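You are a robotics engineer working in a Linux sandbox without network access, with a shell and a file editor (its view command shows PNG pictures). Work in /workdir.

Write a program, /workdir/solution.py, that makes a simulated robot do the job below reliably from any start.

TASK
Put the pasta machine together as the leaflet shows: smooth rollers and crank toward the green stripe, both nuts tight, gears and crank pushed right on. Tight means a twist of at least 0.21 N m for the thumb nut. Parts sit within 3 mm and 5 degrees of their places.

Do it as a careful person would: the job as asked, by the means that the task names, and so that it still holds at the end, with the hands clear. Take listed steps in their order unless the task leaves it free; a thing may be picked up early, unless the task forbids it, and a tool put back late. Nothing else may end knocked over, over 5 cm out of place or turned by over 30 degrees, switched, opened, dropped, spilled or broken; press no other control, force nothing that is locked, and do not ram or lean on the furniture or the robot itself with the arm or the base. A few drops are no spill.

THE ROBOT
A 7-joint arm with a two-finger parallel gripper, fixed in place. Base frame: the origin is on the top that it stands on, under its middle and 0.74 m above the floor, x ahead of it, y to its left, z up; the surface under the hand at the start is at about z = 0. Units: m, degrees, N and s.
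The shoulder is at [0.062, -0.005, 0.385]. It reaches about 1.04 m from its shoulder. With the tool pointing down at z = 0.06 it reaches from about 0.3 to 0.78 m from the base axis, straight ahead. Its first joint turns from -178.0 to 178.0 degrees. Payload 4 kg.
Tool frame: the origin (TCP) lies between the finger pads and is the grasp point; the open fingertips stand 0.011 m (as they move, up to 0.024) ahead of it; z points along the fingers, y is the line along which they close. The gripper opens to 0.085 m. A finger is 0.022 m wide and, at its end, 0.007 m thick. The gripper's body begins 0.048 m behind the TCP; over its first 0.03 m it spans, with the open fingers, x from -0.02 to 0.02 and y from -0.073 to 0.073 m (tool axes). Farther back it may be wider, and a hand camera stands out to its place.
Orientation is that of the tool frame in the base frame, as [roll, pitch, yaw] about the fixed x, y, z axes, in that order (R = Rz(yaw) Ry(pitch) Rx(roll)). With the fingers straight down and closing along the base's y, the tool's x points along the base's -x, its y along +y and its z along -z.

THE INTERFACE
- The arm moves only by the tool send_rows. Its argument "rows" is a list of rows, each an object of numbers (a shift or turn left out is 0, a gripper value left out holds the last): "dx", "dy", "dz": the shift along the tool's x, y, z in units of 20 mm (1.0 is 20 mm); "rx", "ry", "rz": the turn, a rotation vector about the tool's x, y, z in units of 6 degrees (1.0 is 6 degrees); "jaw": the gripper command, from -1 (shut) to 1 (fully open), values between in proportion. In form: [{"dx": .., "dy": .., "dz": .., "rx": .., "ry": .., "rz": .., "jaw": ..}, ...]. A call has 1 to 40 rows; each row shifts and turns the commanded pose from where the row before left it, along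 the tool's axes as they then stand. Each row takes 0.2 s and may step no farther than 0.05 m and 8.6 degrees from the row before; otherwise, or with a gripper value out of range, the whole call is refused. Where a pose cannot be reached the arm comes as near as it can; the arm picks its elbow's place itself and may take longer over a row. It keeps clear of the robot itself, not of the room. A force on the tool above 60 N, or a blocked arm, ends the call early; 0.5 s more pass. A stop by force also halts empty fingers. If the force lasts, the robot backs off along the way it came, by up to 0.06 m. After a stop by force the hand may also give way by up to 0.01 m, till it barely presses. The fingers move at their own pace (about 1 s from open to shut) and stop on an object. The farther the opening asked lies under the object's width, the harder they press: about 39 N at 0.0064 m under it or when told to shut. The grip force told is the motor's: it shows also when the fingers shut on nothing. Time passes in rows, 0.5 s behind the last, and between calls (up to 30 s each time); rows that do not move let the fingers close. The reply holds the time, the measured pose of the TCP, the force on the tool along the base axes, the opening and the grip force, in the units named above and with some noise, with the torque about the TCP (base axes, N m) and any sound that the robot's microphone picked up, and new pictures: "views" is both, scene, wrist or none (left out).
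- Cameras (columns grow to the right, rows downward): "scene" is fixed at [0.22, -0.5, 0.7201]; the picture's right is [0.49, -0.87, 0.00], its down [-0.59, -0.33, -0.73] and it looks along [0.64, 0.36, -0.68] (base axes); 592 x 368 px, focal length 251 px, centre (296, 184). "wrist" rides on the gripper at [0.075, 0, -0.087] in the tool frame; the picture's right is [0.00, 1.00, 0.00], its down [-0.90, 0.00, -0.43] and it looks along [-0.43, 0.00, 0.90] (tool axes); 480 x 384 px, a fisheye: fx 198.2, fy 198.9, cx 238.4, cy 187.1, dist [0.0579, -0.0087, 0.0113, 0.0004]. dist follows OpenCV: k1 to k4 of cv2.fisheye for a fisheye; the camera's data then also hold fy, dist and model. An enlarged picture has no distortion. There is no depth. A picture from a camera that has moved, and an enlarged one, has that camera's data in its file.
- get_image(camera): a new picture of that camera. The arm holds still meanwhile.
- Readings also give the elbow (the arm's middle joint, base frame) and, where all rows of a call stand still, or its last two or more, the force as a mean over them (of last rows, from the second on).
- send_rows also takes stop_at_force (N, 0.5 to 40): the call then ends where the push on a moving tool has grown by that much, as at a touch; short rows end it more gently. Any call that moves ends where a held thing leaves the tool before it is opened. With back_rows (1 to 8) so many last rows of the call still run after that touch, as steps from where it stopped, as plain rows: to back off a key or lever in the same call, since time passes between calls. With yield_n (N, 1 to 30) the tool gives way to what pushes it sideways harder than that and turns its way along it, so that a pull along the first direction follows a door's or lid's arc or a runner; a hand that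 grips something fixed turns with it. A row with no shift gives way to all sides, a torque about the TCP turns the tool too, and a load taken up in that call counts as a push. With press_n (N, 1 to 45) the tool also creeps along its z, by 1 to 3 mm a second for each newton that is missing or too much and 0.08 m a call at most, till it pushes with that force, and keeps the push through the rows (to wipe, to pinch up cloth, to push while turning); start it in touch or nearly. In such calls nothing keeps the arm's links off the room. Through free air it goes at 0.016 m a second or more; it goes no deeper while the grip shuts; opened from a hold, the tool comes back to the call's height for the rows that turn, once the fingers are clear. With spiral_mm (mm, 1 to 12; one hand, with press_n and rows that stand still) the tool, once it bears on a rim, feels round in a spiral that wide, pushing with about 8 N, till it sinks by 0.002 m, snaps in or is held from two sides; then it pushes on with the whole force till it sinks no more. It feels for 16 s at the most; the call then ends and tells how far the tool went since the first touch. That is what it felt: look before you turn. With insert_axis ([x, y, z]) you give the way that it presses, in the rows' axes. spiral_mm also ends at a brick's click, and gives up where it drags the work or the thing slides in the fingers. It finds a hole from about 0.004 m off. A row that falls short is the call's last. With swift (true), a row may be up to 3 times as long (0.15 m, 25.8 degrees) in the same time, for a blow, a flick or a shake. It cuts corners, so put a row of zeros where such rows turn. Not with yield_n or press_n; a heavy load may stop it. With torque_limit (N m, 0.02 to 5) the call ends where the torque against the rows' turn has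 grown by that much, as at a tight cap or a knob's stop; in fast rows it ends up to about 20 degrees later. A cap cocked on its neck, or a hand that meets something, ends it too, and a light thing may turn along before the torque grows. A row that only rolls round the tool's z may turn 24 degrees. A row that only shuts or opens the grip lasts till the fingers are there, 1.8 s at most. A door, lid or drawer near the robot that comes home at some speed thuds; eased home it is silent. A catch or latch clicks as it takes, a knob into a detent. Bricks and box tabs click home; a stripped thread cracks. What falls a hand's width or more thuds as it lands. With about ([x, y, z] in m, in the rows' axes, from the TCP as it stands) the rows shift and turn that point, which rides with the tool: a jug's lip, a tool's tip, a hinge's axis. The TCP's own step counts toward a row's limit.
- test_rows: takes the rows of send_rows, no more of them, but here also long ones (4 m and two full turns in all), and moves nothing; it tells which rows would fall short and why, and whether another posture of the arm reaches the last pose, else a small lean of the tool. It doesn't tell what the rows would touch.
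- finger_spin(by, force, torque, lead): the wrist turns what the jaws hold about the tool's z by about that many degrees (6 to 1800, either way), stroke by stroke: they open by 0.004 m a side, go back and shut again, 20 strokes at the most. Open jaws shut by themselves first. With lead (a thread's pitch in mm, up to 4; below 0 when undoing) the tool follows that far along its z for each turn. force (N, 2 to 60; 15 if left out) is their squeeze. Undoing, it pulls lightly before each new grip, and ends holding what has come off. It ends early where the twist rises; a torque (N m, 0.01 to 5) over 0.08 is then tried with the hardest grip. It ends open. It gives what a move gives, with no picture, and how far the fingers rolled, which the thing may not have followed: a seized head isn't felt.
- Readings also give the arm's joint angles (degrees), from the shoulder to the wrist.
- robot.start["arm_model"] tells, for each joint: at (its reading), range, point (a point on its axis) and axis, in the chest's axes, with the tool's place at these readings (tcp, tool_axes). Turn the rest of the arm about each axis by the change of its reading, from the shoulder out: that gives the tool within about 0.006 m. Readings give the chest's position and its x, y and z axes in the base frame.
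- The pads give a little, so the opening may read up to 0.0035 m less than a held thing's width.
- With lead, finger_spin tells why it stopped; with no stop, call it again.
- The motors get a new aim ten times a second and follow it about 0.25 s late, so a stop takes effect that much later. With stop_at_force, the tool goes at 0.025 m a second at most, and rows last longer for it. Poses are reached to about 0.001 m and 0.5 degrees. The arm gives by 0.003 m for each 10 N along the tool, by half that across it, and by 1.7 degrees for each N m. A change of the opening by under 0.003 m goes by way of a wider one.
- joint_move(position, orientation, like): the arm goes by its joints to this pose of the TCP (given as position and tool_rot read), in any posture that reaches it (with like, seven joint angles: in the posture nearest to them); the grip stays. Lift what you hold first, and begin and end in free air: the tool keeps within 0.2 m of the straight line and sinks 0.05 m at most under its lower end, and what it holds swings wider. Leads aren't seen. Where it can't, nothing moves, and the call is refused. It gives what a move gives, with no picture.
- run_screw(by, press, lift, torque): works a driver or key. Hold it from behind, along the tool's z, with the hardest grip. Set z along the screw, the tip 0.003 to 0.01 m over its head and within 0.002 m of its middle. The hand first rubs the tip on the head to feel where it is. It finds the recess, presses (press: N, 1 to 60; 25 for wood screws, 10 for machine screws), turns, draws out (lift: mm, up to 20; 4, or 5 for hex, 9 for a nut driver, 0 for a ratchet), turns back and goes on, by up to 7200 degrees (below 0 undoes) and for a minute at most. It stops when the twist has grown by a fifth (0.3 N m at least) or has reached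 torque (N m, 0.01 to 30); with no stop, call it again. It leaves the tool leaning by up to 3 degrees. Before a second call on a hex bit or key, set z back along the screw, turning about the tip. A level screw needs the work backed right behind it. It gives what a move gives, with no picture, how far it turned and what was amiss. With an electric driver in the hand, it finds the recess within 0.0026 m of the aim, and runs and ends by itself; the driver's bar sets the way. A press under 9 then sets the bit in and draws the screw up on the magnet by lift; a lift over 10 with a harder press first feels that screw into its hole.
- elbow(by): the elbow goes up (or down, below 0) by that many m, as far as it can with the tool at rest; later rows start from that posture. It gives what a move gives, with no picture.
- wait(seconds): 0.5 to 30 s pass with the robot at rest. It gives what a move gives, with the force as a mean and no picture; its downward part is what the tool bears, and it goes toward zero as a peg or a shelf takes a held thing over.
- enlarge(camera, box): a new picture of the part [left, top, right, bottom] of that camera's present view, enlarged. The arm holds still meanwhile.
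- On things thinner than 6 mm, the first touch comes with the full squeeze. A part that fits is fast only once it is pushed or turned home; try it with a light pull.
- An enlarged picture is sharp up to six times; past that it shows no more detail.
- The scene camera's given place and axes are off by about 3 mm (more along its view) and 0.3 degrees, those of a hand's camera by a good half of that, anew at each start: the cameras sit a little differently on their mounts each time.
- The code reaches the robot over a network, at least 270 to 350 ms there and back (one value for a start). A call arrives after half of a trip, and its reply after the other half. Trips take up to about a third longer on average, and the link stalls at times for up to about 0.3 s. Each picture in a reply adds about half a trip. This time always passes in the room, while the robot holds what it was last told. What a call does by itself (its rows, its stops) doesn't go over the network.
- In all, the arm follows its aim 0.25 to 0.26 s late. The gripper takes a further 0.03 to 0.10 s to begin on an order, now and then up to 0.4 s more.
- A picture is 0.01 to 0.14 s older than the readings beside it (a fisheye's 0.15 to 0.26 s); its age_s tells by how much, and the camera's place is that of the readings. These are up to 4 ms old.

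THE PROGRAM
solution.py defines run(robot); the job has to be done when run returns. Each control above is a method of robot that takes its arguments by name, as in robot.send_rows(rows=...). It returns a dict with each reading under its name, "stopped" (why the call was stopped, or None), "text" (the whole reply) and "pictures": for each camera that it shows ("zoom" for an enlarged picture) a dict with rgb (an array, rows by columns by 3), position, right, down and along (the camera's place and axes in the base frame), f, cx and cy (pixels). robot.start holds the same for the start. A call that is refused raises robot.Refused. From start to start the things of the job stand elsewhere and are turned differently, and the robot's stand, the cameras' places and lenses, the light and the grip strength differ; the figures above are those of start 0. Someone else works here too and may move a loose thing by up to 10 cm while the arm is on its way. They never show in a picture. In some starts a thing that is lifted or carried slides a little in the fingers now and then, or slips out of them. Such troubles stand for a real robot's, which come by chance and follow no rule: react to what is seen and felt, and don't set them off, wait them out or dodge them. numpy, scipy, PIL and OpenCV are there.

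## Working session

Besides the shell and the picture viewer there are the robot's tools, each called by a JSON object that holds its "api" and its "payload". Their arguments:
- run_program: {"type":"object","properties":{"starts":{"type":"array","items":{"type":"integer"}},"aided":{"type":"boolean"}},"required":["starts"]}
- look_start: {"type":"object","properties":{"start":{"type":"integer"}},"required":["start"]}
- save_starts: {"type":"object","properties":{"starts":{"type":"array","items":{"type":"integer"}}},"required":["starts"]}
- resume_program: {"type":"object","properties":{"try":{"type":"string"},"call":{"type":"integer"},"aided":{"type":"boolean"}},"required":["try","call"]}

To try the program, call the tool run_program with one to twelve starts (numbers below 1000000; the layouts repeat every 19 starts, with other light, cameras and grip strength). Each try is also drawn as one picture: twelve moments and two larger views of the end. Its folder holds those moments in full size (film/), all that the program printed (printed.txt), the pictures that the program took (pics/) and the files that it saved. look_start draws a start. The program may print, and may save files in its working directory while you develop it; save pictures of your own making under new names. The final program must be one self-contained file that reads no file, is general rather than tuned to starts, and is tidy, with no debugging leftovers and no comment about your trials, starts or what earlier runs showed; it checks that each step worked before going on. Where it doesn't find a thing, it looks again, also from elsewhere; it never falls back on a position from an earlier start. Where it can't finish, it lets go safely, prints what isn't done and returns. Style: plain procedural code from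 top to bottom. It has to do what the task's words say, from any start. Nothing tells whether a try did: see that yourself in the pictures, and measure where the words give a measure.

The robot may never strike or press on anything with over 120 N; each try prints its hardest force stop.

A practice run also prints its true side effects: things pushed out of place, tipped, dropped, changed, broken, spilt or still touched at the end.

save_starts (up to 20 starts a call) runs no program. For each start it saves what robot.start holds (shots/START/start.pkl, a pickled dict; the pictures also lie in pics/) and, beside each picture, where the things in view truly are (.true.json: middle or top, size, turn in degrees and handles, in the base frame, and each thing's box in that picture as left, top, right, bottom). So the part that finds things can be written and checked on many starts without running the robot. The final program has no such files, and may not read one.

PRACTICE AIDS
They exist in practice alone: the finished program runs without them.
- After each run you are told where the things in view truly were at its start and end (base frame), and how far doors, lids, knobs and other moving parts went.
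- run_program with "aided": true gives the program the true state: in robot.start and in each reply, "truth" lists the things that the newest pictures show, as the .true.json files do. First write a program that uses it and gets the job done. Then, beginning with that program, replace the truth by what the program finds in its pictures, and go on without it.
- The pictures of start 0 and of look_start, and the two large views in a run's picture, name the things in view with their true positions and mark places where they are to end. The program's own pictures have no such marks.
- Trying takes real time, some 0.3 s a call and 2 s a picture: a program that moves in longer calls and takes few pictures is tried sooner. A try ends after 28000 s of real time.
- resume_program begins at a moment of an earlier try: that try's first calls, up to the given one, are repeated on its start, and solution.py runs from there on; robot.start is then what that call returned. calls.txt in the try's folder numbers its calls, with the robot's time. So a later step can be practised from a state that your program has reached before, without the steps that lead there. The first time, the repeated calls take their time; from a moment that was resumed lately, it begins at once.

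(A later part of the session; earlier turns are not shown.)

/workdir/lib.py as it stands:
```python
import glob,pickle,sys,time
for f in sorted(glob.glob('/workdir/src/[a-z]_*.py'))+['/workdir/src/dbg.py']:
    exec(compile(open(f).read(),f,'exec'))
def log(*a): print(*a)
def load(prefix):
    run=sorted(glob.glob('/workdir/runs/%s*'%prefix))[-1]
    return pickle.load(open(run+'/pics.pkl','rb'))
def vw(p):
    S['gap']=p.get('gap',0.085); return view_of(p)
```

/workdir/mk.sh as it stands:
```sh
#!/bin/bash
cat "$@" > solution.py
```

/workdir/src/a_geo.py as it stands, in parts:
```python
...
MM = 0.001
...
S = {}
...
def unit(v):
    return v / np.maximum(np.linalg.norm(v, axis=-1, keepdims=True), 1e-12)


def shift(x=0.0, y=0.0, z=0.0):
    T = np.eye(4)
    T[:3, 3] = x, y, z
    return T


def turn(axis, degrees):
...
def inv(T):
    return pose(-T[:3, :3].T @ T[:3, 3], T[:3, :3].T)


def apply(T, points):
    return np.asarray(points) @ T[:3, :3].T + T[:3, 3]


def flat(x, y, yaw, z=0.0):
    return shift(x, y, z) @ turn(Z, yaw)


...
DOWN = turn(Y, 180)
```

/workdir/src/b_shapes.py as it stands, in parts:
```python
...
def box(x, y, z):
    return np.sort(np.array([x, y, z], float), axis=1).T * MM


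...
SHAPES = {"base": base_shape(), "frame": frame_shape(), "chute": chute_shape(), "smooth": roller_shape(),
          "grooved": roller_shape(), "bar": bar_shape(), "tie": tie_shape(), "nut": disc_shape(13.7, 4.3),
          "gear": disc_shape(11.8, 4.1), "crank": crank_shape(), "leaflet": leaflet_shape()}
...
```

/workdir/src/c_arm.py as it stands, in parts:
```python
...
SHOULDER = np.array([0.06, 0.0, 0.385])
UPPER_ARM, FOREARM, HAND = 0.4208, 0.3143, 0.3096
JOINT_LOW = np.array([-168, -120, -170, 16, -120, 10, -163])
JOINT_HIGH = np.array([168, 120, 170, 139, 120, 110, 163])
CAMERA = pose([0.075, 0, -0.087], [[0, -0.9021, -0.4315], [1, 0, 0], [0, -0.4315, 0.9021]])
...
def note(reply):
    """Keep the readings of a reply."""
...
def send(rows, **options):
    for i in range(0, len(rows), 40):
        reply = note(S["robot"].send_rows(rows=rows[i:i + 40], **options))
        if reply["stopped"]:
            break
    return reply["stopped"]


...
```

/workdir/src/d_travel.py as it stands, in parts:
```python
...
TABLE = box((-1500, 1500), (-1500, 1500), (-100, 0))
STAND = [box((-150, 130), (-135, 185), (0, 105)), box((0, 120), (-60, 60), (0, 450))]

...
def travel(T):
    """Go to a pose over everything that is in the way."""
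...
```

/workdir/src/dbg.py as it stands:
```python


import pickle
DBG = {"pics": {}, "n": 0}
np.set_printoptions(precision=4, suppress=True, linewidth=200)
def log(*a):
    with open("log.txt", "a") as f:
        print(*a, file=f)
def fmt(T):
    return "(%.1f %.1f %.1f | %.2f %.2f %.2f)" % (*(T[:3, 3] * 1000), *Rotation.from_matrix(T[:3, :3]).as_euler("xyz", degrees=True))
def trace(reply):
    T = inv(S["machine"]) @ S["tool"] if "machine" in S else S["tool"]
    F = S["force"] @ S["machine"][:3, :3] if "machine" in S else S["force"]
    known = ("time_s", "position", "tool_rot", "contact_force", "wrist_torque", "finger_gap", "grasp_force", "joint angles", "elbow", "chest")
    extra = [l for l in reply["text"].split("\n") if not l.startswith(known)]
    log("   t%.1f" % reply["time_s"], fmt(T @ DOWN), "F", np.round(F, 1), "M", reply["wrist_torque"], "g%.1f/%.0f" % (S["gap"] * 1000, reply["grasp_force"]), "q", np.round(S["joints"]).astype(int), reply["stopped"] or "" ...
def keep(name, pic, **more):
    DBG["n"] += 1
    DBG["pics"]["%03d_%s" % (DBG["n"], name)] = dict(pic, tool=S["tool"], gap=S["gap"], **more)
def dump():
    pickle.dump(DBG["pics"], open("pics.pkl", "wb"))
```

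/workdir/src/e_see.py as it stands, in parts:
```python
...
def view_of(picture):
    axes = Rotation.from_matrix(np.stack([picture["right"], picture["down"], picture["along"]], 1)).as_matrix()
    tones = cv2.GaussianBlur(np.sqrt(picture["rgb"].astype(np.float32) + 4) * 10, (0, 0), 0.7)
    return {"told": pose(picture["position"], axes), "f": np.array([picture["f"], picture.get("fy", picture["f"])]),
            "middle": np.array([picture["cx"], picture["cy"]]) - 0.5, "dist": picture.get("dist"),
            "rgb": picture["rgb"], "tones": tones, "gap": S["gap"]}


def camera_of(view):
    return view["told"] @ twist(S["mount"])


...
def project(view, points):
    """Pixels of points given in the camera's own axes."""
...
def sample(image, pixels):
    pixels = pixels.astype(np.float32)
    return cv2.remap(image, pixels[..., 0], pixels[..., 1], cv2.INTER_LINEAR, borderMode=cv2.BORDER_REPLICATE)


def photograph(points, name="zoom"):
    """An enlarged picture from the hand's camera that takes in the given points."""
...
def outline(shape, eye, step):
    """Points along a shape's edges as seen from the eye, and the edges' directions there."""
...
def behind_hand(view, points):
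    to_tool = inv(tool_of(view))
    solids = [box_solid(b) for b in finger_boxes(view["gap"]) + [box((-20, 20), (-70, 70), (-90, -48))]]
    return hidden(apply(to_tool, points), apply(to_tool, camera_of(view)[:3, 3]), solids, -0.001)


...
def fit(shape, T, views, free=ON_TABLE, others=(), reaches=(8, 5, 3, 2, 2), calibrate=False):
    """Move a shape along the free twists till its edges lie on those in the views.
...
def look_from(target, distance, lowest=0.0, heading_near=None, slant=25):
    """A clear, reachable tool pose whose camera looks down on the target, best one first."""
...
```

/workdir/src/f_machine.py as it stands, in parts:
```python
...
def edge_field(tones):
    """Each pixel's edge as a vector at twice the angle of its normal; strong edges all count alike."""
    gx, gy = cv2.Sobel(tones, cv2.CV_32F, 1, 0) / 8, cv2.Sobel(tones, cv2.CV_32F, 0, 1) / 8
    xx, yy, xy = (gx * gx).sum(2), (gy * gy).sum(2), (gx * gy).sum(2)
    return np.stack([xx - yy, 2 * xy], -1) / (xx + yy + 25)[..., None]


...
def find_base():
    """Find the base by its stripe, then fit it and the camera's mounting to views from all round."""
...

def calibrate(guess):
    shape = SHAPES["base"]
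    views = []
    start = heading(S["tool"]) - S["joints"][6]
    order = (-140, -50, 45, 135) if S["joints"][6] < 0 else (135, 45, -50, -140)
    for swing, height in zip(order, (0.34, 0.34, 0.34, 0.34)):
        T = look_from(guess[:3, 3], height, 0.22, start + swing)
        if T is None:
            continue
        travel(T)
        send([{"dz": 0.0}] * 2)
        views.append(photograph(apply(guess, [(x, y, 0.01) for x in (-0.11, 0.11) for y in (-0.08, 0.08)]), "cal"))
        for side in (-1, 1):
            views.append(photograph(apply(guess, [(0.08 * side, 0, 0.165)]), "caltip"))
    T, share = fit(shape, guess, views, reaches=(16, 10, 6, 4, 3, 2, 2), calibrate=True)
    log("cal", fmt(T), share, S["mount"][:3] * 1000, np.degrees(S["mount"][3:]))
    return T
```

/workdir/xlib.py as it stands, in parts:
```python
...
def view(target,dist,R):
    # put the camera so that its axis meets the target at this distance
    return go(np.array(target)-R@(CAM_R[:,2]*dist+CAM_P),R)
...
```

View /workdir/tmp/a.png

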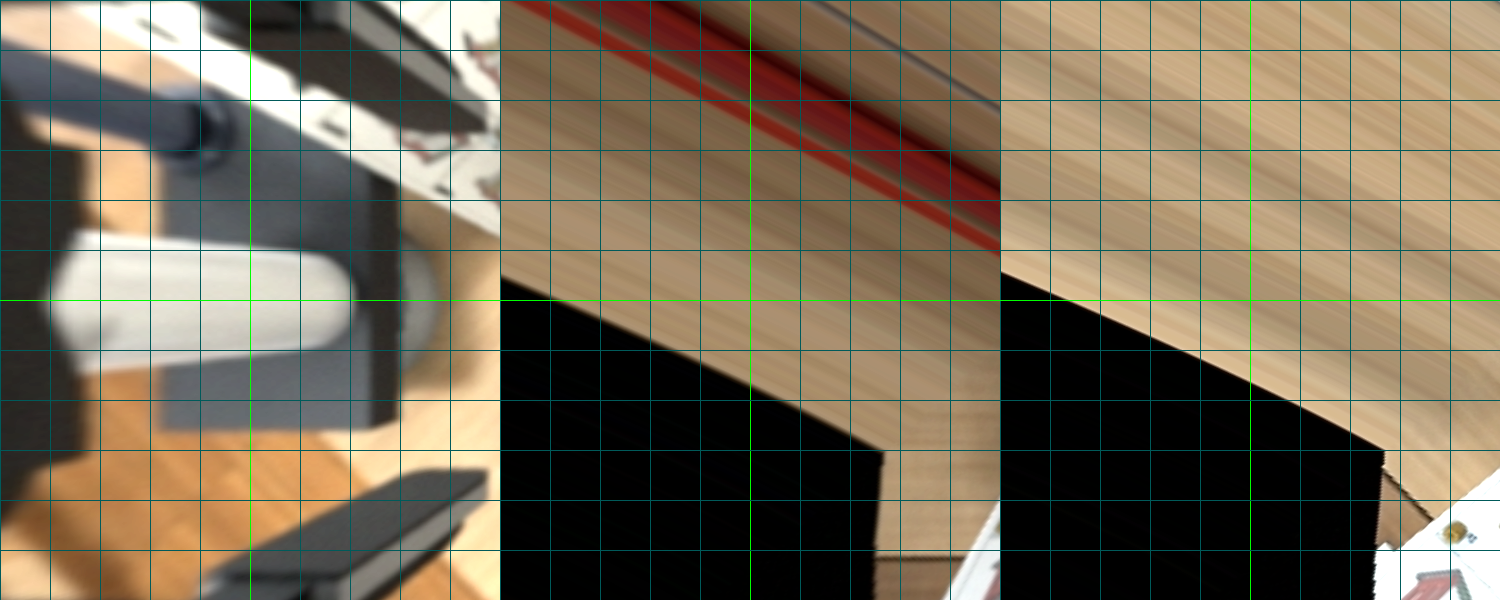

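```bash
cd /workdir && python3 - <<'E'
import re
s=open('src/d_travel.py').read()
s=s.replace("STAND = [box((-150, 130), (-135, 185), (0, 105)), box((0, 120), (-60, 60), (0, 450))]",
"STAND = [box((-100, 125), (-135, 215), (0, 105)), box((-20, 145), (-50, 50), (0, 80)),\n         box((0, 120), (-60, 60), (0, 450)), box((-100, -10), (125, 215), (0, 1200))]")
open('src/d_travel.py','w').write(s)
s=open('src/c_arm.py').read()
s=s.replace("JOINT_LOW = np.array([-168, -120, -170, 16, -120, 10, -163])\nJOINT_HIGH = np.array([168, 120, 170, 139, 120, 110, 163])",
"JOINT_LOW = np.array([-115, -15, -170, 16, -120, 10, -163])\nJOINT_HIGH = np.array([86, 120, 170, 139, 120, 110, 163])")
open('src/c_arm.py','w').write(s)
s=open('src/f_machine.py').read()
old=s[s.index("def calibrate"):]
new='''def calibrate(guess):
    shape = SHAPES["base"]
    views = []
    azimuth = np.degrees(np.arctan2(guess[1, 3], guess[0, 3] - SHOULDER[0]))
    for swing in (-135, -45, 45, 135) if S["joints"][6] < 0 else (135, 45, -45, -135):
        travel(flat(*guess[:2, 3], azimuth + swing - 180, 0.24) @ DOWN @ shift(x=-0.03))
        send([{"dz": 0.0}] * 2)
        views.append(photograph(apply(guess, [(x, y, 0.01) for x in (-0.11, 0.11) for y in (-0.08, 0.08)]), "cal"))
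        for side in (-1, 1):
            views.append(photograph(apply(guess, [(0.08 * side, 0, 0.16)]), "caltip"))
    T, share = fit(shape, guess, views, reaches=(16, 10, 6, 4, 3, 2, 2), calibrate=True)
    log("cal", fmt(T), share, S["mount"][:3] * 1000, np.degrees(S["mount"][3:]))
    return T


def look_at_table(spot, half, name="survey"):
    """A picture from above of the table round a spot, or None where the hand cannot get over it."""
    out = spot[:2] - SHOULDER[:2]
    for nearest in (0.32, 0.4):
        for swing in (0, -15, 15):
            aim = SHOULDER * [1, 1, 0] + apply(turn(Z, swing), np.r_[unit(out), 0]) * max(np.linalg.norm(out), nearest)
            T = look_from(aim, 0.44, 0.33)
            if T is not None:
                travel(T)
                around = np.arange(12) * np.pi / 6
                return photograph(spot + half * np.c_[np.cos(around), np.sin(around), 0 * around], name)
    return None
'''
s=s.replace(old,new)
open('src/f_machine.py','w').write(s)
E
cat > e5.py <<'E'


def run(robot):
    S.update(robot=robot, parts=[], held=None, mount=np.zeros(6)); note(robot.start)
    S["lens"]=view_of(robot.start["pictures"]["wrist"])
    try:
        g=find_base()
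        S["parts"].append({"kind":"base","pose":g})
        S["parts"].append({"kind":"leaflet","pose":g@shift(y=0.19)})
        M=calibrate(g); S["machine"]=M
        spots=[(x,-0.15) for x in (-0.39,-0.13,0.13,0.39)]+[(x,0.13) for x in (0.39,0.13,-0.13,-0.39)]
        for x,y in spots:
            if look_at_table(apply(M,(x,y,0)),0.2) is None: log('no view',x,y)
    except Trouble as e:
        log("TROUBLE",e); print(e)
    DBG["pics"]["info"]={"mount":S["mount"],"machine":S.get("machine"),"truth":robot.start.get("truth")}
    dump()
E
./mk.sh src/[a-f]_*.py src/dbg.py e5.py
```

```text
(no output)
```

{"api": "run_program", "payload": {"starts": [0,3,5,10,13,17], "aided": true}}

```text
start 0: the program ran to its end; ended at 75 s after 46 calls; force stops 0; side effects: none; picture: runs/008_start0/film.png
truly, at the start (base frame, m): side frame middle [0.541, -0.247, 0.062], turned 133.0 degrees; bearing bar middle [0.672, -0.331, 0.011], turned -124.0 degrees; side frame middle [0.328, 0.035, 0.062], turned 137.0 degrees; bearing bar middle [0.274, 0.179, 0.011], turned -110.0 degrees; pasta chute middle [0.722, -0.501, 0.031], turned -138.0 degrees; smooth roller middle [0.817, -0.187, 0.012], turned 40.0 degrees; roller gear middle [0.723, -0.055, 0.007], turned 157.0 degrees; smooth roller middle [0.751, -0.196, 0.012], turned 45.0 degrees; roller gear middle [0.622, -0.158, 0.007], turned 155.0 degrees; grooved roller middle [0.443, 0.241, 0.012], turned 43.0 degrees; roller gear middle [0.622, 0.033, 0.007], turned 154.0 degrees; grooved roller middle [0.377, 0.222, 0.012], turned 43.0 degrees; roller gear middle [0.571, 0.075, 0.007], turned -110.0 degrees; tie bar middle [0.829, -0.128, 0.005], turned 133.0 degrees; roller crank middle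 [0.234, 0.058, 0.01], turned 143.0 degrees; thumb nut middle [0.64, -0.058, 0.007], turned -130.0 degrees
truly, at the end (base frame, m): side frame middle [0.541, -0.247, 0.062], turned 133.0 degrees; bearing bar middle [0.672, -0.331, 0.011], turned -124.0 degrees; side frame middle [0.328, 0.035, 0.062], turned 137.0 degrees; bearing bar middle [0.274, 0.179, 0.011], turned -110.0 degrees; pasta chute middle [0.722, -0.501, 0.031], turned -138.0 degrees; smooth roller middle [0.817, -0.187, 0.012], turned 40.0 degrees; roller gear middle [0.723, -0.055, 0.007], turned 157.0 degrees; smooth roller middle [0.751, -0.196, 0.012], turned 45.0 degrees; roller gear middle [0.622, -0.158, 0.007], turned 155.0 degrees; grooved roller middle [0.443, 0.241, 0.012], turned 43.0 degrees; roller gear middle [0.622, 0.033, 0.007], turned 154.0 degrees; grooved roller middle [0.377, 0.222, 0.012], turned 43.0 degrees; roller gear middle [0.571, 0.075, 0.007], turned -110.0 degrees; tie bar middle [0.829, -0.128, 0.005], turned 133.0 degrees; roller crank middle [0.234, 0.058, 0.01], turned 143.0 degrees; thumb nut middle [0.64, -0.058, 0.007], turned -130.0 degrees

start 3: the program ran to its end; ended at 69 s after 42 calls; force stops 0; side effects: none; picture: runs/008_start3/film.png
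truly, at the start (base frame, m): side frame middle [0.617, -0.245, 0.062], turned 132.0 degrees; bearing bar middle [0.693, -0.309, 0.011], turned 172.0 degrees; side frame middle [0.398, 0.001, 0.062], turned 152.0 degrees; bearing bar middle [0.412, -0.175, 0.011], turned 28.0 degrees; pasta chute middle [0.631, -0.477, 0.031], turned -17.0 degrees; smooth roller middle [0.884, -0.158, 0.012], turned 42.0 degrees; roller gear middle [0.726, -0.076, 0.007], turned -44.0 degrees; smooth roller middle [0.841, -0.195, 0.012], turned 44.0 degrees; roller gear middle [0.676, 0.028, 0.007], turned 137.0 degrees; grooved roller middle [0.473, 0.27, 0.012], turned 48.0 degrees; roller gear middle [0.718, 0.048, 0.007], turned -22.0 degrees; grooved roller middle [0.452, 0.201, 0.012], turned 44.0 degrees; roller gear middle [0.587, 0.158, 0.007], turned 139.0 degrees; tie bar middle [0.59, 0.009, 0.005], turned 137.0 degrees; roller crank middle [0.272, 0.027, 0.01], turned 132.0 degrees; thumb nut middle [0.707, -0.131, 0.007], turned -48.0 degrees
truly, at the end (base frame, m): side frame middle [0.617, -0.245, 0.062], turned 132.0 degrees; bearing bar middle [0.693, -0.309, 0.011], turned 172.0 degrees; side frame middle [0.398, 0.001, 0.062], turned 152.0 degrees; bearing bar middle [0.412, -0.175, 0.011], turned 28.0 degrees; pasta chute middle [0.631, -0.477, 0.031], turned -17.0 degrees; smooth roller middle [0.884, -0.158, 0.012], turned 42.0 degrees; roller gear middle [0.726, -0.076, 0.007], turned -44.0 degrees; smooth roller middle [0.841, -0.195, 0.012], turned 44.0 degrees; roller gear middle [0.676, 0.028, 0.007], turned 137.0 degrees; grooved roller middle [0.473, 0.27, 0.012], turned 48.0 degrees; roller gear middle [0.718, 0.048, 0.007], turned -22.0 degrees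; grooved roller middle [0.452, 0.201, 0.012], turned 44.0 degrees; roller gear middle [0.587, 0.158, 0.007], turned 139.0 degrees; tie bar middle [0.59, 0.009, 0.005], turned 137.0 degrees; roller crank middle [0.272, 0.027, 0.01], turned 132.0 degrees; thumb nut middle [0.707, -0.131, 0.007], turned -48.0 degrees

start 5: the program ran to its end; ended at 72 s after 43 calls; force stops 0; side effects: none; picture: runs/008_start5/film.png
truly, at the start (base frame, m): side frame middle [0.376, 0.028, 0.062], turned 45.0 degrees; bearing bar middle [0.408, 0.161, 0.011], turned 159.0 degrees; side frame middle [0.595, 0.251, 0.062], turned 47.0 degrees; bearing bar middle [0.598, 0.334, 0.011], turned 45.0 degrees; pasta chute middle [0.233, -0.143, 0.031], turned 147.0 degrees; smooth roller middle [0.462, -0.264, 0.012], turned -43.0 degrees; roller gear middle [0.563, -0.074, 0.007], turned 26.0 degrees; smooth roller middle [0.461, -0.173, 0.012], turned -40.0 degrees; roller gear middle [0.605, -0.122, 0.007], turned -34.0 degrees; grooved roller middle [0.904, 0.157, 0.012], turned -47.0 degrees; roller gear middle [0.714, -0.007, 0.007], turned -55.0 degrees; grooved roller middle [0.863, 0.207, 0.012], turned -53.0 degrees; roller gear middle [0.784, 0.022, 0.007], turned 71.0 degrees; tie bar middle [0.658, 0.029, 0.005], turned 36.0 degrees; roller crank middle [0.697, 0.382, 0.01], turned 66.0 degrees; thumb nut middle [0.417, -0.066, 0.007], turned 50.0 degrees
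truly, at the end (base frame, m): side frame middle [0.376, 0.028, 0.062], turned 45.0 degrees; bearing bar middle [0.408, 0.161, 0.011], turned 159.0 degrees; side frame middle [0.595, 0.251, 0.062], turned 47.0 degrees; bearing bar middle [0.598, 0.334, 0.011], turned 45.0 degrees; pasta chute middle [0.233, -0.143, 0.031], turned 147.0 degrees; smooth roller middle [0.462, -0.264, 0.012], turned -43.0 degrees; roller gear middle [0.563, -0.074, 0.007], turned 26.0 degrees; smooth roller middle [0.461, -0.173, 0.012], turned -40.0 degrees; roller gear middle [0.605, -0.122, 0.007], turned -34.0 degrees; grooved roller middle [0.904, 0.157, 0.012], turned -47.0 degrees; roller gear middle [0.714, -0.007, 0.007], turned -55.0 degrees; grooved roller middle [0.863, 0.207, 0.012], turned -53.0 degrees; roller gear middle [0.784, 0.022, 0.007], turned 71.0 degrees; tie bar middle [0.658, 0.029, 0.005], turned 36.0 degrees; thumb nut middle [0.417, -0.066, 0.007], turned 50.0 degrees; thumb nut middle [0.675, 0.179, 0.007], turned 123.0 degrees

start 10: the program ran to its end; ended at 75 s after 44 calls; force stops 0; side effects: none; picture: runs/008_start10/film.png
truly, at the start (base frame, m): side frame middle [0.356, 0.107, 0.062], turned 51.0 degrees; bearing bar middle [0.351, -0.009, 0.011], turned -126.0 degrees; side frame middle [0.608, 0.319, 0.062], turned 32.0 degrees; bearing bar middle [0.632, 0.391, 0.011], turned 40.0 degrees; pasta chute middle [0.199, 0.095, 0.031], turned -100.0 degrees; smooth roller middle [0.494, -0.185, 0.012], turned -48.0 degrees; roller gear middle [0.598, 0.0, 0.007], turned -95.0 degrees; smooth roller middle [0.45, -0.134, 0.012], turned -52.0 degrees; roller gear middle [0.653, 0.012, 0.007], turned -38.0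 degrees; grooved roller middle [0.811, 0.343, 0.012], turned -36.0 degrees; roller gear middle [0.691, 0.055, 0.007], turned 70.0 degrees; grooved roller middle [0.833, 0.213, 0.012], turned -51.0 degrees; roller gear middle [0.743, 0.076, 0.007], turned 135.0 degrees; tie bar middle [0.601, 0.07, 0.005], turned 46.0 degrees; roller crank middle [0.709, 0.487, 0.01], turned 44.0 degrees; thumb nut middle [0.466, -0.016, 0.007], turned 13.0 degrees
truly, at the end (base frame, m): side frame middle [0.356, 0.107, 0.062], turned 51.0 degrees; bearing bar middle [0.351, -0.009, 0.011], turned -126.0 degrees; side frame middle [0.608, 0.319, 0.062], turned 32.0 degrees; bearing bar middle [0.632, 0.391, 0.011], turned 40.0 degrees; pasta chute middle [0.199, 0.095, 0.031], turned -100.0 degrees; smooth roller middle [0.494, -0.185, 0.012], turned -48.0 degrees; roller gear middle [0.598, 0.0, 0.007], turned -95.0 degrees; smooth roller middle [0.45, -0.134, 0.012], turned -52.0 degrees; roller gear middle [0.653, 0.012, 0.007], turned -38.0 degrees; grooved roller middle [0.811, 0.343, 0.012], turned -36.0 degrees; roller gear middle [0.691, 0.055, 0.007], turned 70.0 degrees; grooved roller middle [0.833, 0.213, 0.012], turned -51.0 degrees; roller gear middle [0.743, 0.076, 0.007], turned 135.0 degrees; tie bar middle [0.601, 0.07, 0.005], turned 46.0 degrees; roller crank middle [0.709, 0.487, 0.01], turned 44.0 degrees; thumb nut middle [0.466, -0.016, 0.007], turned 13.0 degrees

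start 13: the program ran to its end; ended at 89 s after 45 calls; force stops 0; side effects: none; picture: runs/008_start13/film.png
truly, at the start (base frame, m): side frame middle [0.624, 0.069, 0.062], turned -178.0 degrees; bearing bar middle [0.707, 0.15, 0.011], turned 176.0 degrees; side frame middle [0.271, 0.082, 0.062], turned -178.0 degrees; bearing bar middle [0.501, -0.033, 0.011], turned 113.0 degrees; pasta chute middle [0.806, -0.028, 0.031], turned -57.0 degrees; smooth roller middle [0.753, 0.311, 0.012], turned 94.0 degrees; roller gear middle [0.522, 0.314, 0.007], turned 170.0 degrees; smooth roller middle [0.716, 0.25, 0.012], turned 92.0 degrees; roller gear middle [0.588, 0.299, 0.007], turned -177.0 degrees; grooved roller middle [0.133, 0.306, 0.012], turned 90.0 degrees; roller gear middle [0.442, 0.277, 0.007], turned -179.0 degrees; grooved roller middle [0.19, 0.245, 0.012], turned 92.0 degrees; roller gear middle [0.357, 0.288, 0.007], turned 176.0 degrees; tie bar middle [0.467, 0.233, 0.005], turned 178.0 degrees; roller crank middle [0.182, 0.1, 0.01], turned 179.0 degrees; thumb nut middle [0.621, 0.17, 0.007], turned 99.0 degrees
truly, at the end (base frame, m): side frame middle [0.624, 0.069, 0.062], turned -178.0 degrees; bearing bar middle [0.707, 0.15, 0.011], turned 176.0 degrees; side frame middle [0.271, 0.082, 0.062], turned -178.0 degrees; bearing bar middle [0.501, -0.033, 0.011], turned 113.0 degrees; pasta chute middle [0.806, -0.028, 0.031], turned -57.0 degrees; smooth roller middle [0.753, 0.311, 0.012], turned 94.0 degrees; roller gear middle [0.522, 0.314, 0.007], turned 170.0 degrees; smooth roller middle [0.716, 0.25, 0.012], turned 92.0 degrees; roller gear middle [0.588, 0.299, 0.007], turned -177.0 degrees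; grooved roller middle [0.133, 0.306, 0.012], turned 90.0 degrees; roller gear middle [0.442, 0.277, 0.007], turned -179.0 degrees; grooved roller middle [0.19, 0.245, 0.012], turned 92.0 degrees; roller gear middle [0.357, 0.288, 0.007], turned 176.0 degrees; tie bar middle [0.467, 0.233, 0.005], turned 178.0 degrees; roller crank middle [0.182, 0.1, 0.01], turned 179.0 degrees; thumb nut middle [0.621, 0.17, 0.007], turned 99.0 degrees

start 17: the program ran to its end; ended at 71 s after 43 calls; force stops 0; side effects: none; picture: runs/008_start17/film.png
truly, at the start (base frame, m): side frame middle [0.36, 0.05, 0.062], turned 41.0 degrees; bearing bar middle [0.359, -0.129, 0.011], turned 138.0 degrees; side frame middle [0.59, 0.262, 0.062], turned 44.0 degrees; bearing bar middle [0.711, 0.309, 0.011], turned 38.0 degrees; pasta chute middle [0.267, -0.039, 0.031], turned 92.0 degrees; smooth roller middle [0.488, -0.247, 0.012], turned -50.0 degrees; roller gear middle [0.602, -0.098, 0.007], turned -108.0 degrees; smooth roller middle [0.389, -0.168, 0.012], turned -44.0 degrees; roller gear middle [0.683, -0.077, 0.007], turned 31.0 degrees; grooved roller middle [0.898, 0.196, 0.012], turned -44.0 degrees; roller gear middle [0.714, -0.007, 0.007], turned 46.0 degrees; grooved roller middle [0.825, 0.232, 0.012], turned -28.0 degrees; roller gear middle [0.781, 0.025, 0.007], turned 30.0 degrees; tie bar middle [0.619, 0.018, 0.005], turned 43.0 degrees; roller crank middle [0.802, 0.358, 0.01], turned 40.0 degrees; thumb nut middle [0.496, -0.062, 0.007], turned 71.0 degrees
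truly, at the end (base frame, m): side frame middle [0.36, 0.05, 0.062], turned 41.0 degrees; bearing bar middle [0.359, -0.129, 0.011], turned 138.0 degrees; side frame middle [0.59, 0.262, 0.062], turned 44.0 degrees; bearing bar middle [0.711, 0.309, 0.011], turned 38.0 degrees; pasta chute middle [0.267, -0.039, 0.031], turned 92.0 degrees; smooth roller middle [0.488, -0.247, 0.012], turned -50.0 degrees; roller gear middle [0.602, -0.098, 0.007], turned -108.0 degrees; smooth roller middle [0.389, -0.168, 0.012], turned -44.0 degrees; roller gear middle [0.683, -0.077, 0.007], turned 31.0 degrees; grooved roller middle [0.898, 0.196, 0.012], turned -44.0 degrees; roller gear middle [0.714, -0.007, 0.007], turned 46.0 degrees; grooved roller middle [0.825, 0.232, 0.012], turned -28.0 degrees; roller gear middle [0.781, 0.025, 0.007], turned 30.0 degrees; tie bar middle [0.619, 0.018, 0.005], turned 43.0 degrees; roller crank middle [0.802, 0.358, 0.01], turned 40.0 degrees; thumb nut middle [0.496, -0.062, 0.007], turned 71.0 degrees
```

```bash
cd /workdir; for s in 0 3 5 10 13 17; do grep -E "cal|TROUBLE|no view|guess|refused|reach" runs/008_start$s/log.txt | cut -c1-300; done; cat > src/g_survey.py <<'E'


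# ---------------------------------------------------------------- finding the loose parts

CELL = 0.002
PLAN = np.stack(np.meshgrid(np.arange(-0.66, 0.66, CELL), np.arange(-0.4, 0.4, CELL)), -1)


def plan_of(view, height):
    """A view spread out on a level plane in the machine's axes, and how much each spot of it counts."""
    points = apply(S["machine"], np.dstack([PLAN, np.full(PLAN.shape[:2], height)]))
    camera = camera_of(view)
    local = apply(inv(camera), points)
    pixels = project(view, local)
    rim = np.minimum(pixels, np.array(view["rgb"].shape[1::-1]) - 1 - pixels).min(-1)
    steep = unit(camera[:3, 3] - points)[..., 2]
    weight = np.clip((rim - 4) / 15, 0, 1) * (local[..., 2] > 0.05) * steep**40
    coarse = points[::4, ::4]
    free = ~behind_hand(view, coarse.reshape(-1, 3)).reshape(coarse.shape[:2])
    free = cv2.resize(cv2.erode(free.astype(np.float32), np.ones((3, 3))), weight.shape[::-1])
    return sample(cv2.GaussianBlur(view["rgb"], (0, 0), 0.7), pixels).astype(np.float32), (weight * free).astype(np.float32)
E
python3 - <<'E'
exec(open('lib.py').read())
out=[]
for s in (0,3,5,10,13,17):
    P=load('008_start%d'%s if s!=1 else ''); S['mount']=P['info']['mount']; S['machine']=P['info']['machine']
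    t=time.time()
    L=[plan_of(vw(p),0.01) for n,p in P.items() if 'survey' in n]
    im=sum(a*w[...,None] for a,w in L)/(sum(w for a,w in L)[...,None]+1e-12)
    out.append(im[::-1,:,::-1]); print(time.time()-t)
cv2.imwrite('tmp/a.png',np.vstack([np.hstack(out[i:i+2]) for i in (0,2,4)]))
E
```

```text
base guess (468.5 -91.5 0.0 | 0.00 0.00 135.03) 0.7541371158392435
cal (468.5 -93.4 0.0 | 0.00 0.00 135.14) 0.5407786885245902 [-0.6985 -0.5206 -5.1498] [-0.2411 -0.0489  0.0147]
base guess (541.2 -94.0 0.0 | 0.00 0.00 135.08) 0.8108747044917257
cal (540.7 -94.6 0.0 | 0.00 0.00 135.03) 0.7660361842105263 [ 0.6783 -1.497   1.0632] [-0.      0.0284  0.0488]
base guess (541.2 95.6 0.0 | 0.00 0.00 45.26) 0.8045023696682464
cal (541.2 95.4 0.0 | 0.00 0.00 45.20) 0.7275926309252743 [-1.8587  0.5671 -0.2025] [0.0733 0.0777 0.097 ]
base guess (541.8 166.6 0.0 | 0.00 0.00 45.06) 0.8094674556213017
cal (540.4 166.6 0.0 | 0.00 0.00 45.00) 0.8024741431758264 [ 0.2296 -2.1119 -1.1488] [-0.2164 -0.0309  0.0067]
base guess (450.1 115.2 0.0 | 0.00 0.00 -179.93) 0.8210900473933649
cal (450.3 115.2 0.0 | 0.00 0.00 -179.88) 0.8034786085565774 [-1.5374  1.0922 -3.7927] [-0.1046  0.207   0.0068]
base guess (538.0 94.1 0.0 | 0.00 0.00 45.18) 0.8661137440758294
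cal (540.0 95.3 0.0 | 0.00 0.00 45.01) 0.8093555093555094 [-0.7153 -0.5054  1.8546] [-0.2653 -0.072   0.1034]
2.36808180809021
1.2433910369873047
1.9704616069793701
2.186633586883545
1.7452638149261475
2.079710006713867[ WARN:0@12.993] global loadsave.cpp:1063 imwrite_ Unsupported depth image for selected encoder is fallbacked to CV_8U.
```

View /workdir/tmp/a.png

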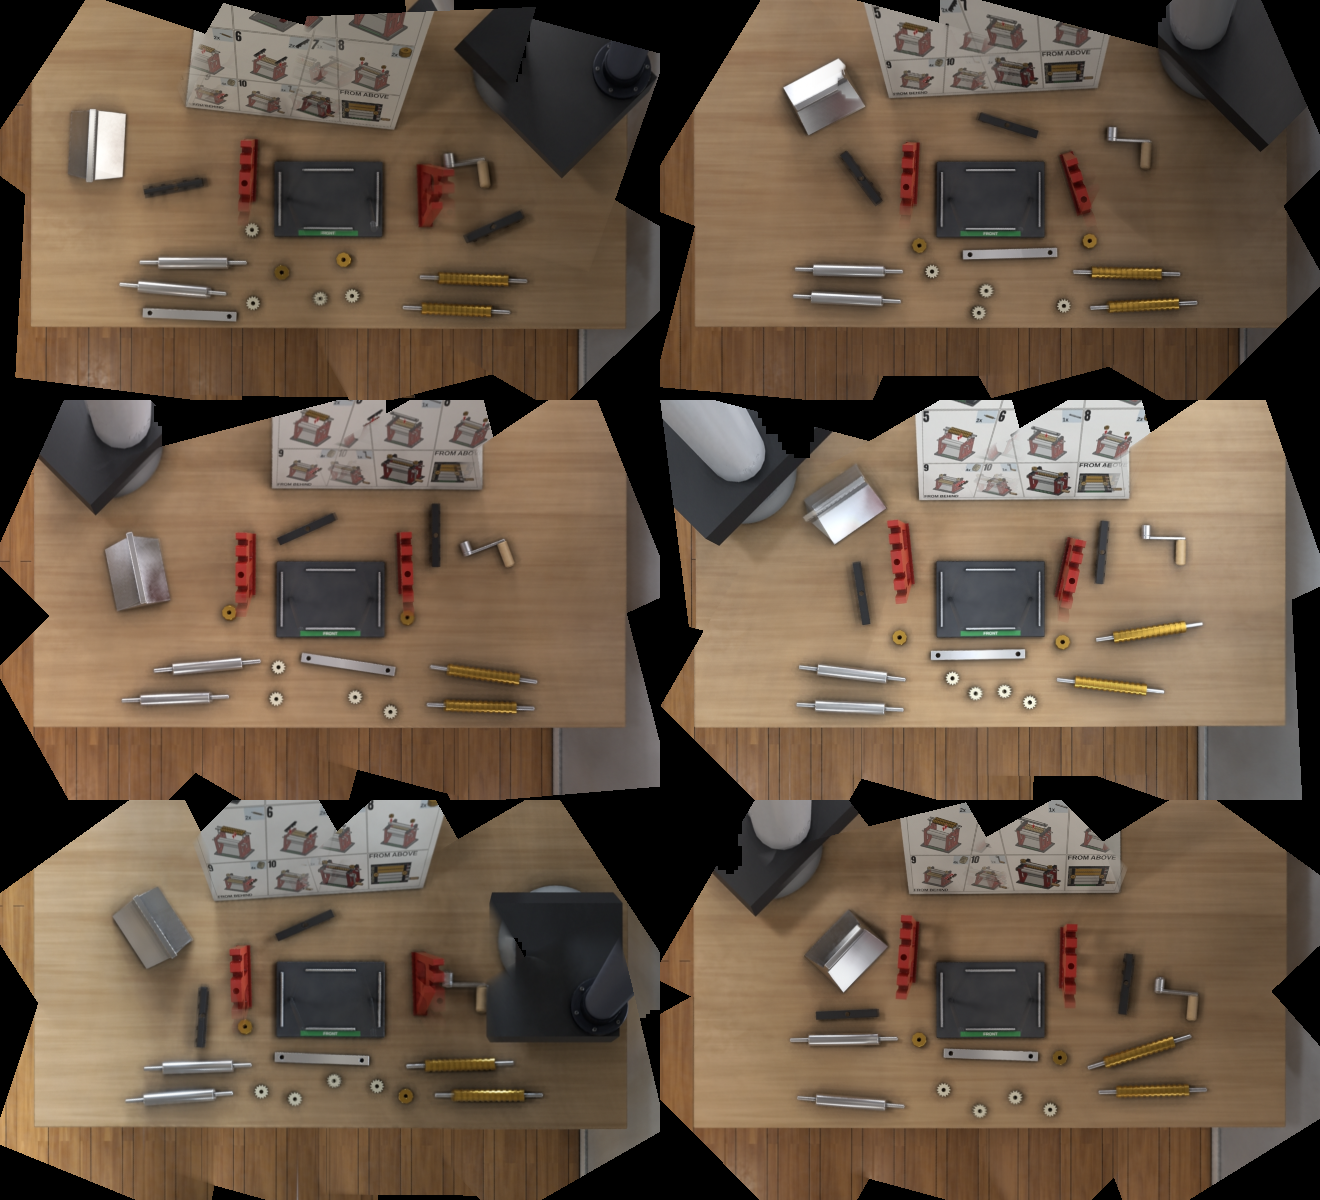

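```bash
cd /workdir && cat > src/g_survey.py <<'E'


# ---------------------------------------------------------------- finding the loose parts
# The pictures are spread out on a level plane and searched for each part's colour and outline.

CELL = 0.002
COUNTS = {"frame": 2, "chute": 1, "smooth": 2, "grooved": 2, "bar": 2, "tie": 1, "nut": 2, "gear": 4, "crank": 1,
          "leaflet": 1}
# For each kind: the level to look at, its patches (colour, x range, y range or colour, radius), the yaws to try.
LOOKS = {"frame": (120, [("red", (-9, 9), (-62, 62))], range(0, 180, 5)),
         "chute": (4, [("grey", (-64, 64), (-55, 55))], range(0, 180, 5)),
         "smooth": (12, [("metal", (-71, 71), (-12, 12)), ("metal", (-108, 108), (-4, 4))], range(0, 180, 3)),
         "grooved": (12, [("metal", (-108, 108), (-4, 4)), ("brass", (-71, 71), (-12, 12))], range(0, 180, 3)),
         "bar": (20, [("dark", (-8, 8), (-62, 62))], range(0, 180, 5)),
         "tie": (12, [("metal", (-94, 94), (-9, 9))], range(0, 180, 3)),
         "nut": (12, [("brass", 14), ("hole", 4)], [0]),
         "gear": (12, [("ivory", 11), ("hole", 4)], [0]),
         "crank": (12, [("metal", (0, 28), (-10, 10)), ("metal", (23, 28), (10, 78)), ("any", (28, 78), (60, 80))],
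                   range(0, 360, 6)),
         "leaflet": (4, [("metal", (-210, 210), (0, 40))], range(-20, 21, 2))}


def spread_out(views, window, height):
    """The views as one picture of a level plane in the machine's axes, and where that was seen."""
    x, y = np.meshgrid(np.arange(*window[0], CELL), np.arange(*window[1], CELL))
    points = apply(S["machine"], np.dstack([x, y, np.full_like(x, height)]))
    total, weights = np.zeros(x.shape + (3,)), np.zeros(x.shape)
    for view in views:
        local = apply(inv(camera_of(view)), points)
        pixels = project(view, local)
        rim = np.minimum(pixels, np.array(view["rgb"].shape[1::-1]) - 1 - pixels).min(-1)
        coarse = points[::5, ::5]
        free = ~behind_hand(view, coarse.reshape(-1, 3)).reshape(coarse.shape[:2])
        free = cv2.resize(cv2.erode(free.astype(np.float32), np.ones((3, 3))), x.shape[::-1])
        steep = (camera_of(view)[2, 3] - height) / np.linalg.norm(local, axis=2)
        weight = np.clip((rim - 3) / 15, 0, 1) * (local[..., 2] > 0.05) * free * steep**40
        total += weight[..., None] * sample(cv2.GaussianBlur(view["rgb"], (0, 0), 0.7), pixels)
        weights += weight
    return (total / (weights[..., None] + 1e-30)).astype(np.float32), weights > 1e-12


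def ramp(value, low, high):
    return np.clip((value - low) / (high - low), 0, 1)


def colours(plan, seen):
    """How well each spot fits each colour, judged against the wood round it."""
    r, g, b = np.moveaxis(np.log(plan + 6), 2, 0)
    tints = np.dstack([r - g, g - b, g])
    warm = seen & (r - b > 0.2) & (r - g < 0.45)
    if "wood" not in S:
        S["wood"] = np.median(tints[warm], axis=0)
    off = np.abs(tints - S["wood"])
    wood = (seen & (off[..., 0] < 0.09) & (off[..., 1] < 0.13)).astype(np.float32)
    share = cv2.blur(wood, (45, 45))[..., None]
    tints = tints - (cv2.blur(tints * wood[..., None], (45, 45)) + 0.01 * S["wood"]) / (share + 0.01)
    redder, yellower, lighter = np.moveaxis(tints * seen[..., None], 2, 0)
    red, grey = ramp(redder, 0.3, 0.6), ramp(-redder - yellower, 0.1, 0.3)
    dark = grey * ramp(-lighter, 0.35, 0.75)
    hole = ramp(cv2.blur(g, (9, 9)) - g, 0.05, 0.3)
    return {"red": red, "grey": grey, "dark": dark, "metal": grey - 0.6 * dark, "hole": hole, "any": np.ones_like(g),
            "brass": ramp(yellower, 0.15, 0.4) * ramp(yellower - redder, 0, 0.2),
            "ivory": ramp(-redder, 0.04, 0.12) * ramp(lighter, -0.35, -0.05)}


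def stencils(patches, yaw):
    """Weights for each colour (for it inside its patches, against it round the part) and for the outline."""
    half = int(max(np.hypot(np.abs(p[1]).max(), np.abs(p[-1]).max()) for p in patches) * MM / CELL) + 6
    steps = np.arange(-half, half + 1) * CELL / MM
    x, y, _ = np.moveaxis(np.dstack(np.meshgrid(steps, steps, [0])) @ turn(Z, yaw)[:3, :3], 2, 0)
    inner, beyond = {}, np.full(x.shape, 1e3)
    for colour, *size in patches:
        if len(size) == 1:
            out = np.hypot(x, y) - size[0]
        else:
            out = np.maximum(np.maximum(size[0][0] - x, x - size[0][1]), np.maximum(size[1][0] - y, y - size[1][1]))
        inner = {name: np.minimum(weight, ramp(out, -1, 1)) for name, weight in inner.items()}
        inner[colour] = np.maximum(inner.get(colour, 0), ramp(-out, -1, 1))
        beyond = np.minimum(beyond, out)
    rim = ramp(beyond, 1, 3) * ramp(-beyond, -10, -8)
    named = [name for name in inner if name != "any"]
    shares = np.sqrt([inner[name].sum() for name in named])
    weights = {name: share / shares.sum() * (inner[name] / inner[name].sum() - (name != "hole") * rim / rim.sum())
               for name, share in zip(named, shares)}
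    gy, gx = np.gradient(ramp(beyond, -2, 2))
    return weights, np.dstack([gx * gx - gy * gy, 2 * gx * gy]) / (gx * gx + gy * gy).sum()


def candidates(views, window, kinds):
    """The likeliest places of the kinds in a window of the table: (score, kind, pose)."""
    levels = {}
    for level in sorted({LOOKS[kind][0] for kind in kinds} | {12}):
        plan, seen = spread_out(views, window, level * MM)
        edges = cv2.GaussianBlur(edge_field(np.sqrt(plan + 4) * 10) * cv2.erode(seen * 1.0, np.ones((5, 5)))[..., None], (0, 0), 0.8)
        levels[level] = colours(plan, seen), edges
    if 120 in levels:
        levels[120][0]["red"] *= levels[12][0]["red"]
    found = []
    for kind in kinds:
        level, patches, yaws = LOOKS[kind]
        tints, edges = levels[level]
        best, best_yaw = np.zeros(edges.shape[:2]), np.zeros(edges.shape[:2])
        for yaw in yaws:
            weights, outline_weights = stencils(patches, yaw)
            tint = sum(correlate(tints[name], weight) for name, weight in weights.items())
            edge = sum(correlate(edges[..., k], outline_weights[..., k]) for k in range(2))
            score = np.sqrt(np.clip(tint, 0, 1) * np.clip(edge + 0.15, 0, 1))
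            best_yaw[score > best] = yaw
            best = np.maximum(best, score)
        for _ in range(COUNTS[kind] + 3):
            row, column = np.unravel_index(best.argmax(), best.shape)
            if best[row, column] < 0.3:
                break
            T = flat(window[0][0] + column * CELL, window[1][0] + row * CELL, best_yaw[row, column])
            found.append((best[row, column], kind, S["machine"] @ T))
            cv2.circle(best, (int(column), int(row)), 9, 0, -1)
    return sorted(found, key=lambda item: -item[0])


def correlate(image, kernel):
    return cv2.filter2D(image.astype(np.float32), -1, kernel.astype(np.float32), borderType=cv2.BORDER_CONSTANT)
E
cat > tdet.py <<'E'
exec(open('lib.py').read())
KN={'side frame':'frame','bearing bar':'bar','pasta chute':'chute','smooth roller':'smooth','grooved roller':'grooved','roller gear':'gear','tie bar':'tie','roller crank':'crank','thumb nut':'nut'}
def tpose(t):
    k=KN[t['name']]; c=t['centre']; y=t['yaw']
    if k in('smooth','grooved'): return k,flat(c[0],c[1],y+90)
    if k=='crank': return k,flat(c[0],c[1],y-90)@shift(-0.039,-0.035)
    return k,flat(c[0],c[1],y)
if __name__=='__main__':
  for s in sys.argv[1:]:
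    P=load(s); S.clear(); S['mount']=P['info']['mount']; S['machine']=P['info']['machine']
    V=[vw(p) for n,p in P.items() if 'survey' in n]
    t=time.time(); C=candidates(V,((-0.62,0.62),(-0.29,0.33)),list(COUNTS)); print(s,time.time()-t,S['wood'])
    TT=[tpose(t) for t in P['info']['truth']]
    for kind in COUNTS:
        row=[]
        for sc,k,T in C:
            if k!=kind: continue
            d=min([np.linalg.norm(T[:2,3]-U[:2,3]) for kk,U in TT if kk==k]+[9])
            if d<0.012: row.append('%.2f*'%sc)
            else:
                m=inv(S['machine'])@T; row.append('%.2f(%d,%d)'%(sc,m[0,3]*1000,m[1,3]*1000))
        print('  ',kind,*row)
E
python3 tdet.py 008_start0 008_start13 008_start17
```

```text
008_start0 34.465129375457764 [0.2108 0.2856 4.5332]
   frame 0.73* 0.61(-161,40) 0.60(-157,76) 0.51(-155,94) 0.51(-161,20)
   chute 0.57* 0.52(-57,-7) 0.52(52,-9) 0.50(51,12)
   smooth 0.89* 0.85* 0.72(-255,-127) 0.71(-292,-127) 0.71(-295,-181)
   grooved 0.82* 0.82* 0.63(270,-222) 0.63(268,-158) 0.61(304,-162)
   bar 0.76* 0.62* 0.61(-294,28) 0.60(-330,22) 0.55(-2,70)
   tie 0.92* 0.79(-299,-125) 0.79(-249,-125) 0.77(-301,-229)
   nut 0.85(26,-120) 0.77* 0.48(149,296) 0.47(230,-158) 0.47(344,-162)
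   gear 0.87* 0.84* 0.83* 0.83* 0.58(-198,-233) 0.56(-363,-225) 0.46(235,81)
   crank 0.74* 0.51(-275,212) 0.49(-444,56) 0.48(-215,-143)
   leaflet 0.51(-78,162) 0.45(-96,164) 0.45(-60,160) 0.44(-126,168)
008_start13 34.03378963470459 [0.1655 0.2457 4.6357]
   frame 0.71* 0.60(-169,28) 0.56(-171,65) 0.55(-167,10) 0.51*
   chute 0.62* 0.51(-53,-9) 0.51(-53,11) 0.51(137,273)
   smooth 0.85* 0.81* 0.69(-245,-133) 0.68(-284,-135) 0.68(-283,-191)
   grooved 0.80* 0.79* 0.62(241,-131) 0.59(277,-131) 0.57(335,-191)
   bar 0.81* 0.79* 0.67(-69,139) 0.64(-34,155) 0.63(-255,-17)
   tie 0.90* 0.80(0,-119) 0.78(-38,-117) 0.71(20,-119)
   nut 0.81(149,-191) 0.80* 0.43(204,-133) 0.42(373,-191) 0.42(259,-191)
   gear 0.87* 0.86* 0.86* 0.84* 0.57(66,-121) 0.56(-99,-115) 0.43(-205,-131)
   crank 0.65* 0.53(-203,-147) 0.51(321,4) 0.49(-290,-149)
   leaflet 0.48(-24,209) 0.46(-6,211) 0.46(-61,207) 0.45(-42,207)
008_start17 31.298099994659424 [0.2167 0.2841 4.6052]
   frame 0.75* 0.75* 0.62(150,62) 0.61(-160,76) 0.61(150,102)
   chute 0.82* 0.55(-300,88) 0.55(204,278) 0.52(-116,274)
   smooth 0.84* 0.77* 0.68(-276,-82) 0.65(-314,-80) 0.65(-262,-208)
   grooved 0.79* 0.75* 0.61(280,-110) 0.60(316,-99) 0.58(306,-184)
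   bar 0.65* 0.64* 0.58(2,70) 0.54(-18,70) 0.54(-430,214)
   tie 0.90* 0.81(18,-112) 0.81(-270,-80) 0.80(-316,-80)
   nut 0.82* 0.78(138,-116) 0.43(356,-87) 0.43(384,-182) 0.41(240,-123)
   gear 0.88* 0.86* 0.86* 0.85* 0.58(83,-113) 0.55(-82,-108) 0.49(338,34)
   crank 0.86* 0.53(-306,44) 0.52(404,-13) 0.46(-154,240)
   leaflet 0.53(46,212) 0.49(24,212) 0.48(66,212) 0.48(86,212)
```

```bash
cd /workdir && python3 -m cProfile -s tottime tdet.py 008_start3 2>&1 | head -32; nproc; python3 -c "import cv2;print(cv2.getNumThreads())"; env | grep -i thread
```

```text
008_start3 27.83668351173401 [0.2084 0.2578 4.5214]
   frame 0.73* 0.70* 0.63(-158,33) 0.62(162,50) 0.60(174,14)
   chute 0.83* 0.53(-53,-10) 0.52(54,-9) 0.52(-53,12)
   smooth 0.89* 0.86* 0.71(-270,-200) 0.71(-266,-144) 0.70(-306,-196)
   grooved 0.84* 0.80* 0.64(324,-210) 0.62(288,-214) 0.62(290,-146)
   bar 0.76* 0.68(500,144) 0.64(486,158) 0.63(472,172) 0.62(54,142)
   tie 0.89* 0.79(58,-108) 0.79(19,-110) 0.78(-310,-198)
   nut 0.89(198,-84) 0.81* 0.43(366,-210) 0.43(330,-148) 0.42(250,-216)
   gear 0.85* 0.84* 0.84* 0.82* 0.61(-43,-110) 0.56(122,-106) 0.45(242,134)
   crank 0.81* 0.51(312,92) 0.49(80,-68) 0.49(-302,250)
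   leaflet 0.49(2,212) 0.46(-21,212) 0.46(20,214) 0.45(44,214)
         628150 function calls (613471 primitive calls) in 29.962 seconds

   Ordered by: internal time

   ncalls  tottime  percall  cumtime  percall filename:lineno(function)
     1175   20.493    0.017   20.493    0.017 {filter2D}
     4042    1.350    0.000    1.350    0.000 {method 'reduce' of 'numpy.ufunc' objects}
     2511    0.963    0.000    0.963    0.000 {method 'astype' of 'numpy.ndarray' objects}
        1    0.718    0.718   27.835   27.835 g_survey.py:89(candidates)
        4    0.671    0.168    3.792    0.948 g_survey.py:23(spread_out)
       32    0.474    0.015    0.474    0.015 e_see.py:21(project)
       32    0.464    0.014    0.947    0.030 e_see.py:81(hidden)
      716    0.379    0.001    0.379    0.001 {method 'read' of '_io.BufferedReader' objects}
      100    0.377    0.004    0.377    0.004 a_geo.py:55(apply)
      742    0.366    0.000   21.829    0.029 {built-in method builtins.sum}
      371    0.297    0.001    0.886    0.002 g_survey.py:66(stencils)
     2774    0.247    0.000    0.247    0.000 _methods.py:98(_clip)
    64/61    0.232    0.004    0.244    0.004 {built-in method _imp.create_dynamic}
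       32    0.185    0.006    0.185    0.006 {remap}
      750    0.113    0.000    0.122    0.000 _shape_base_impl.py:676(dstack)
       44    0.098    0.002    0.098    0.002 {GaussianBlur}
2
2
```

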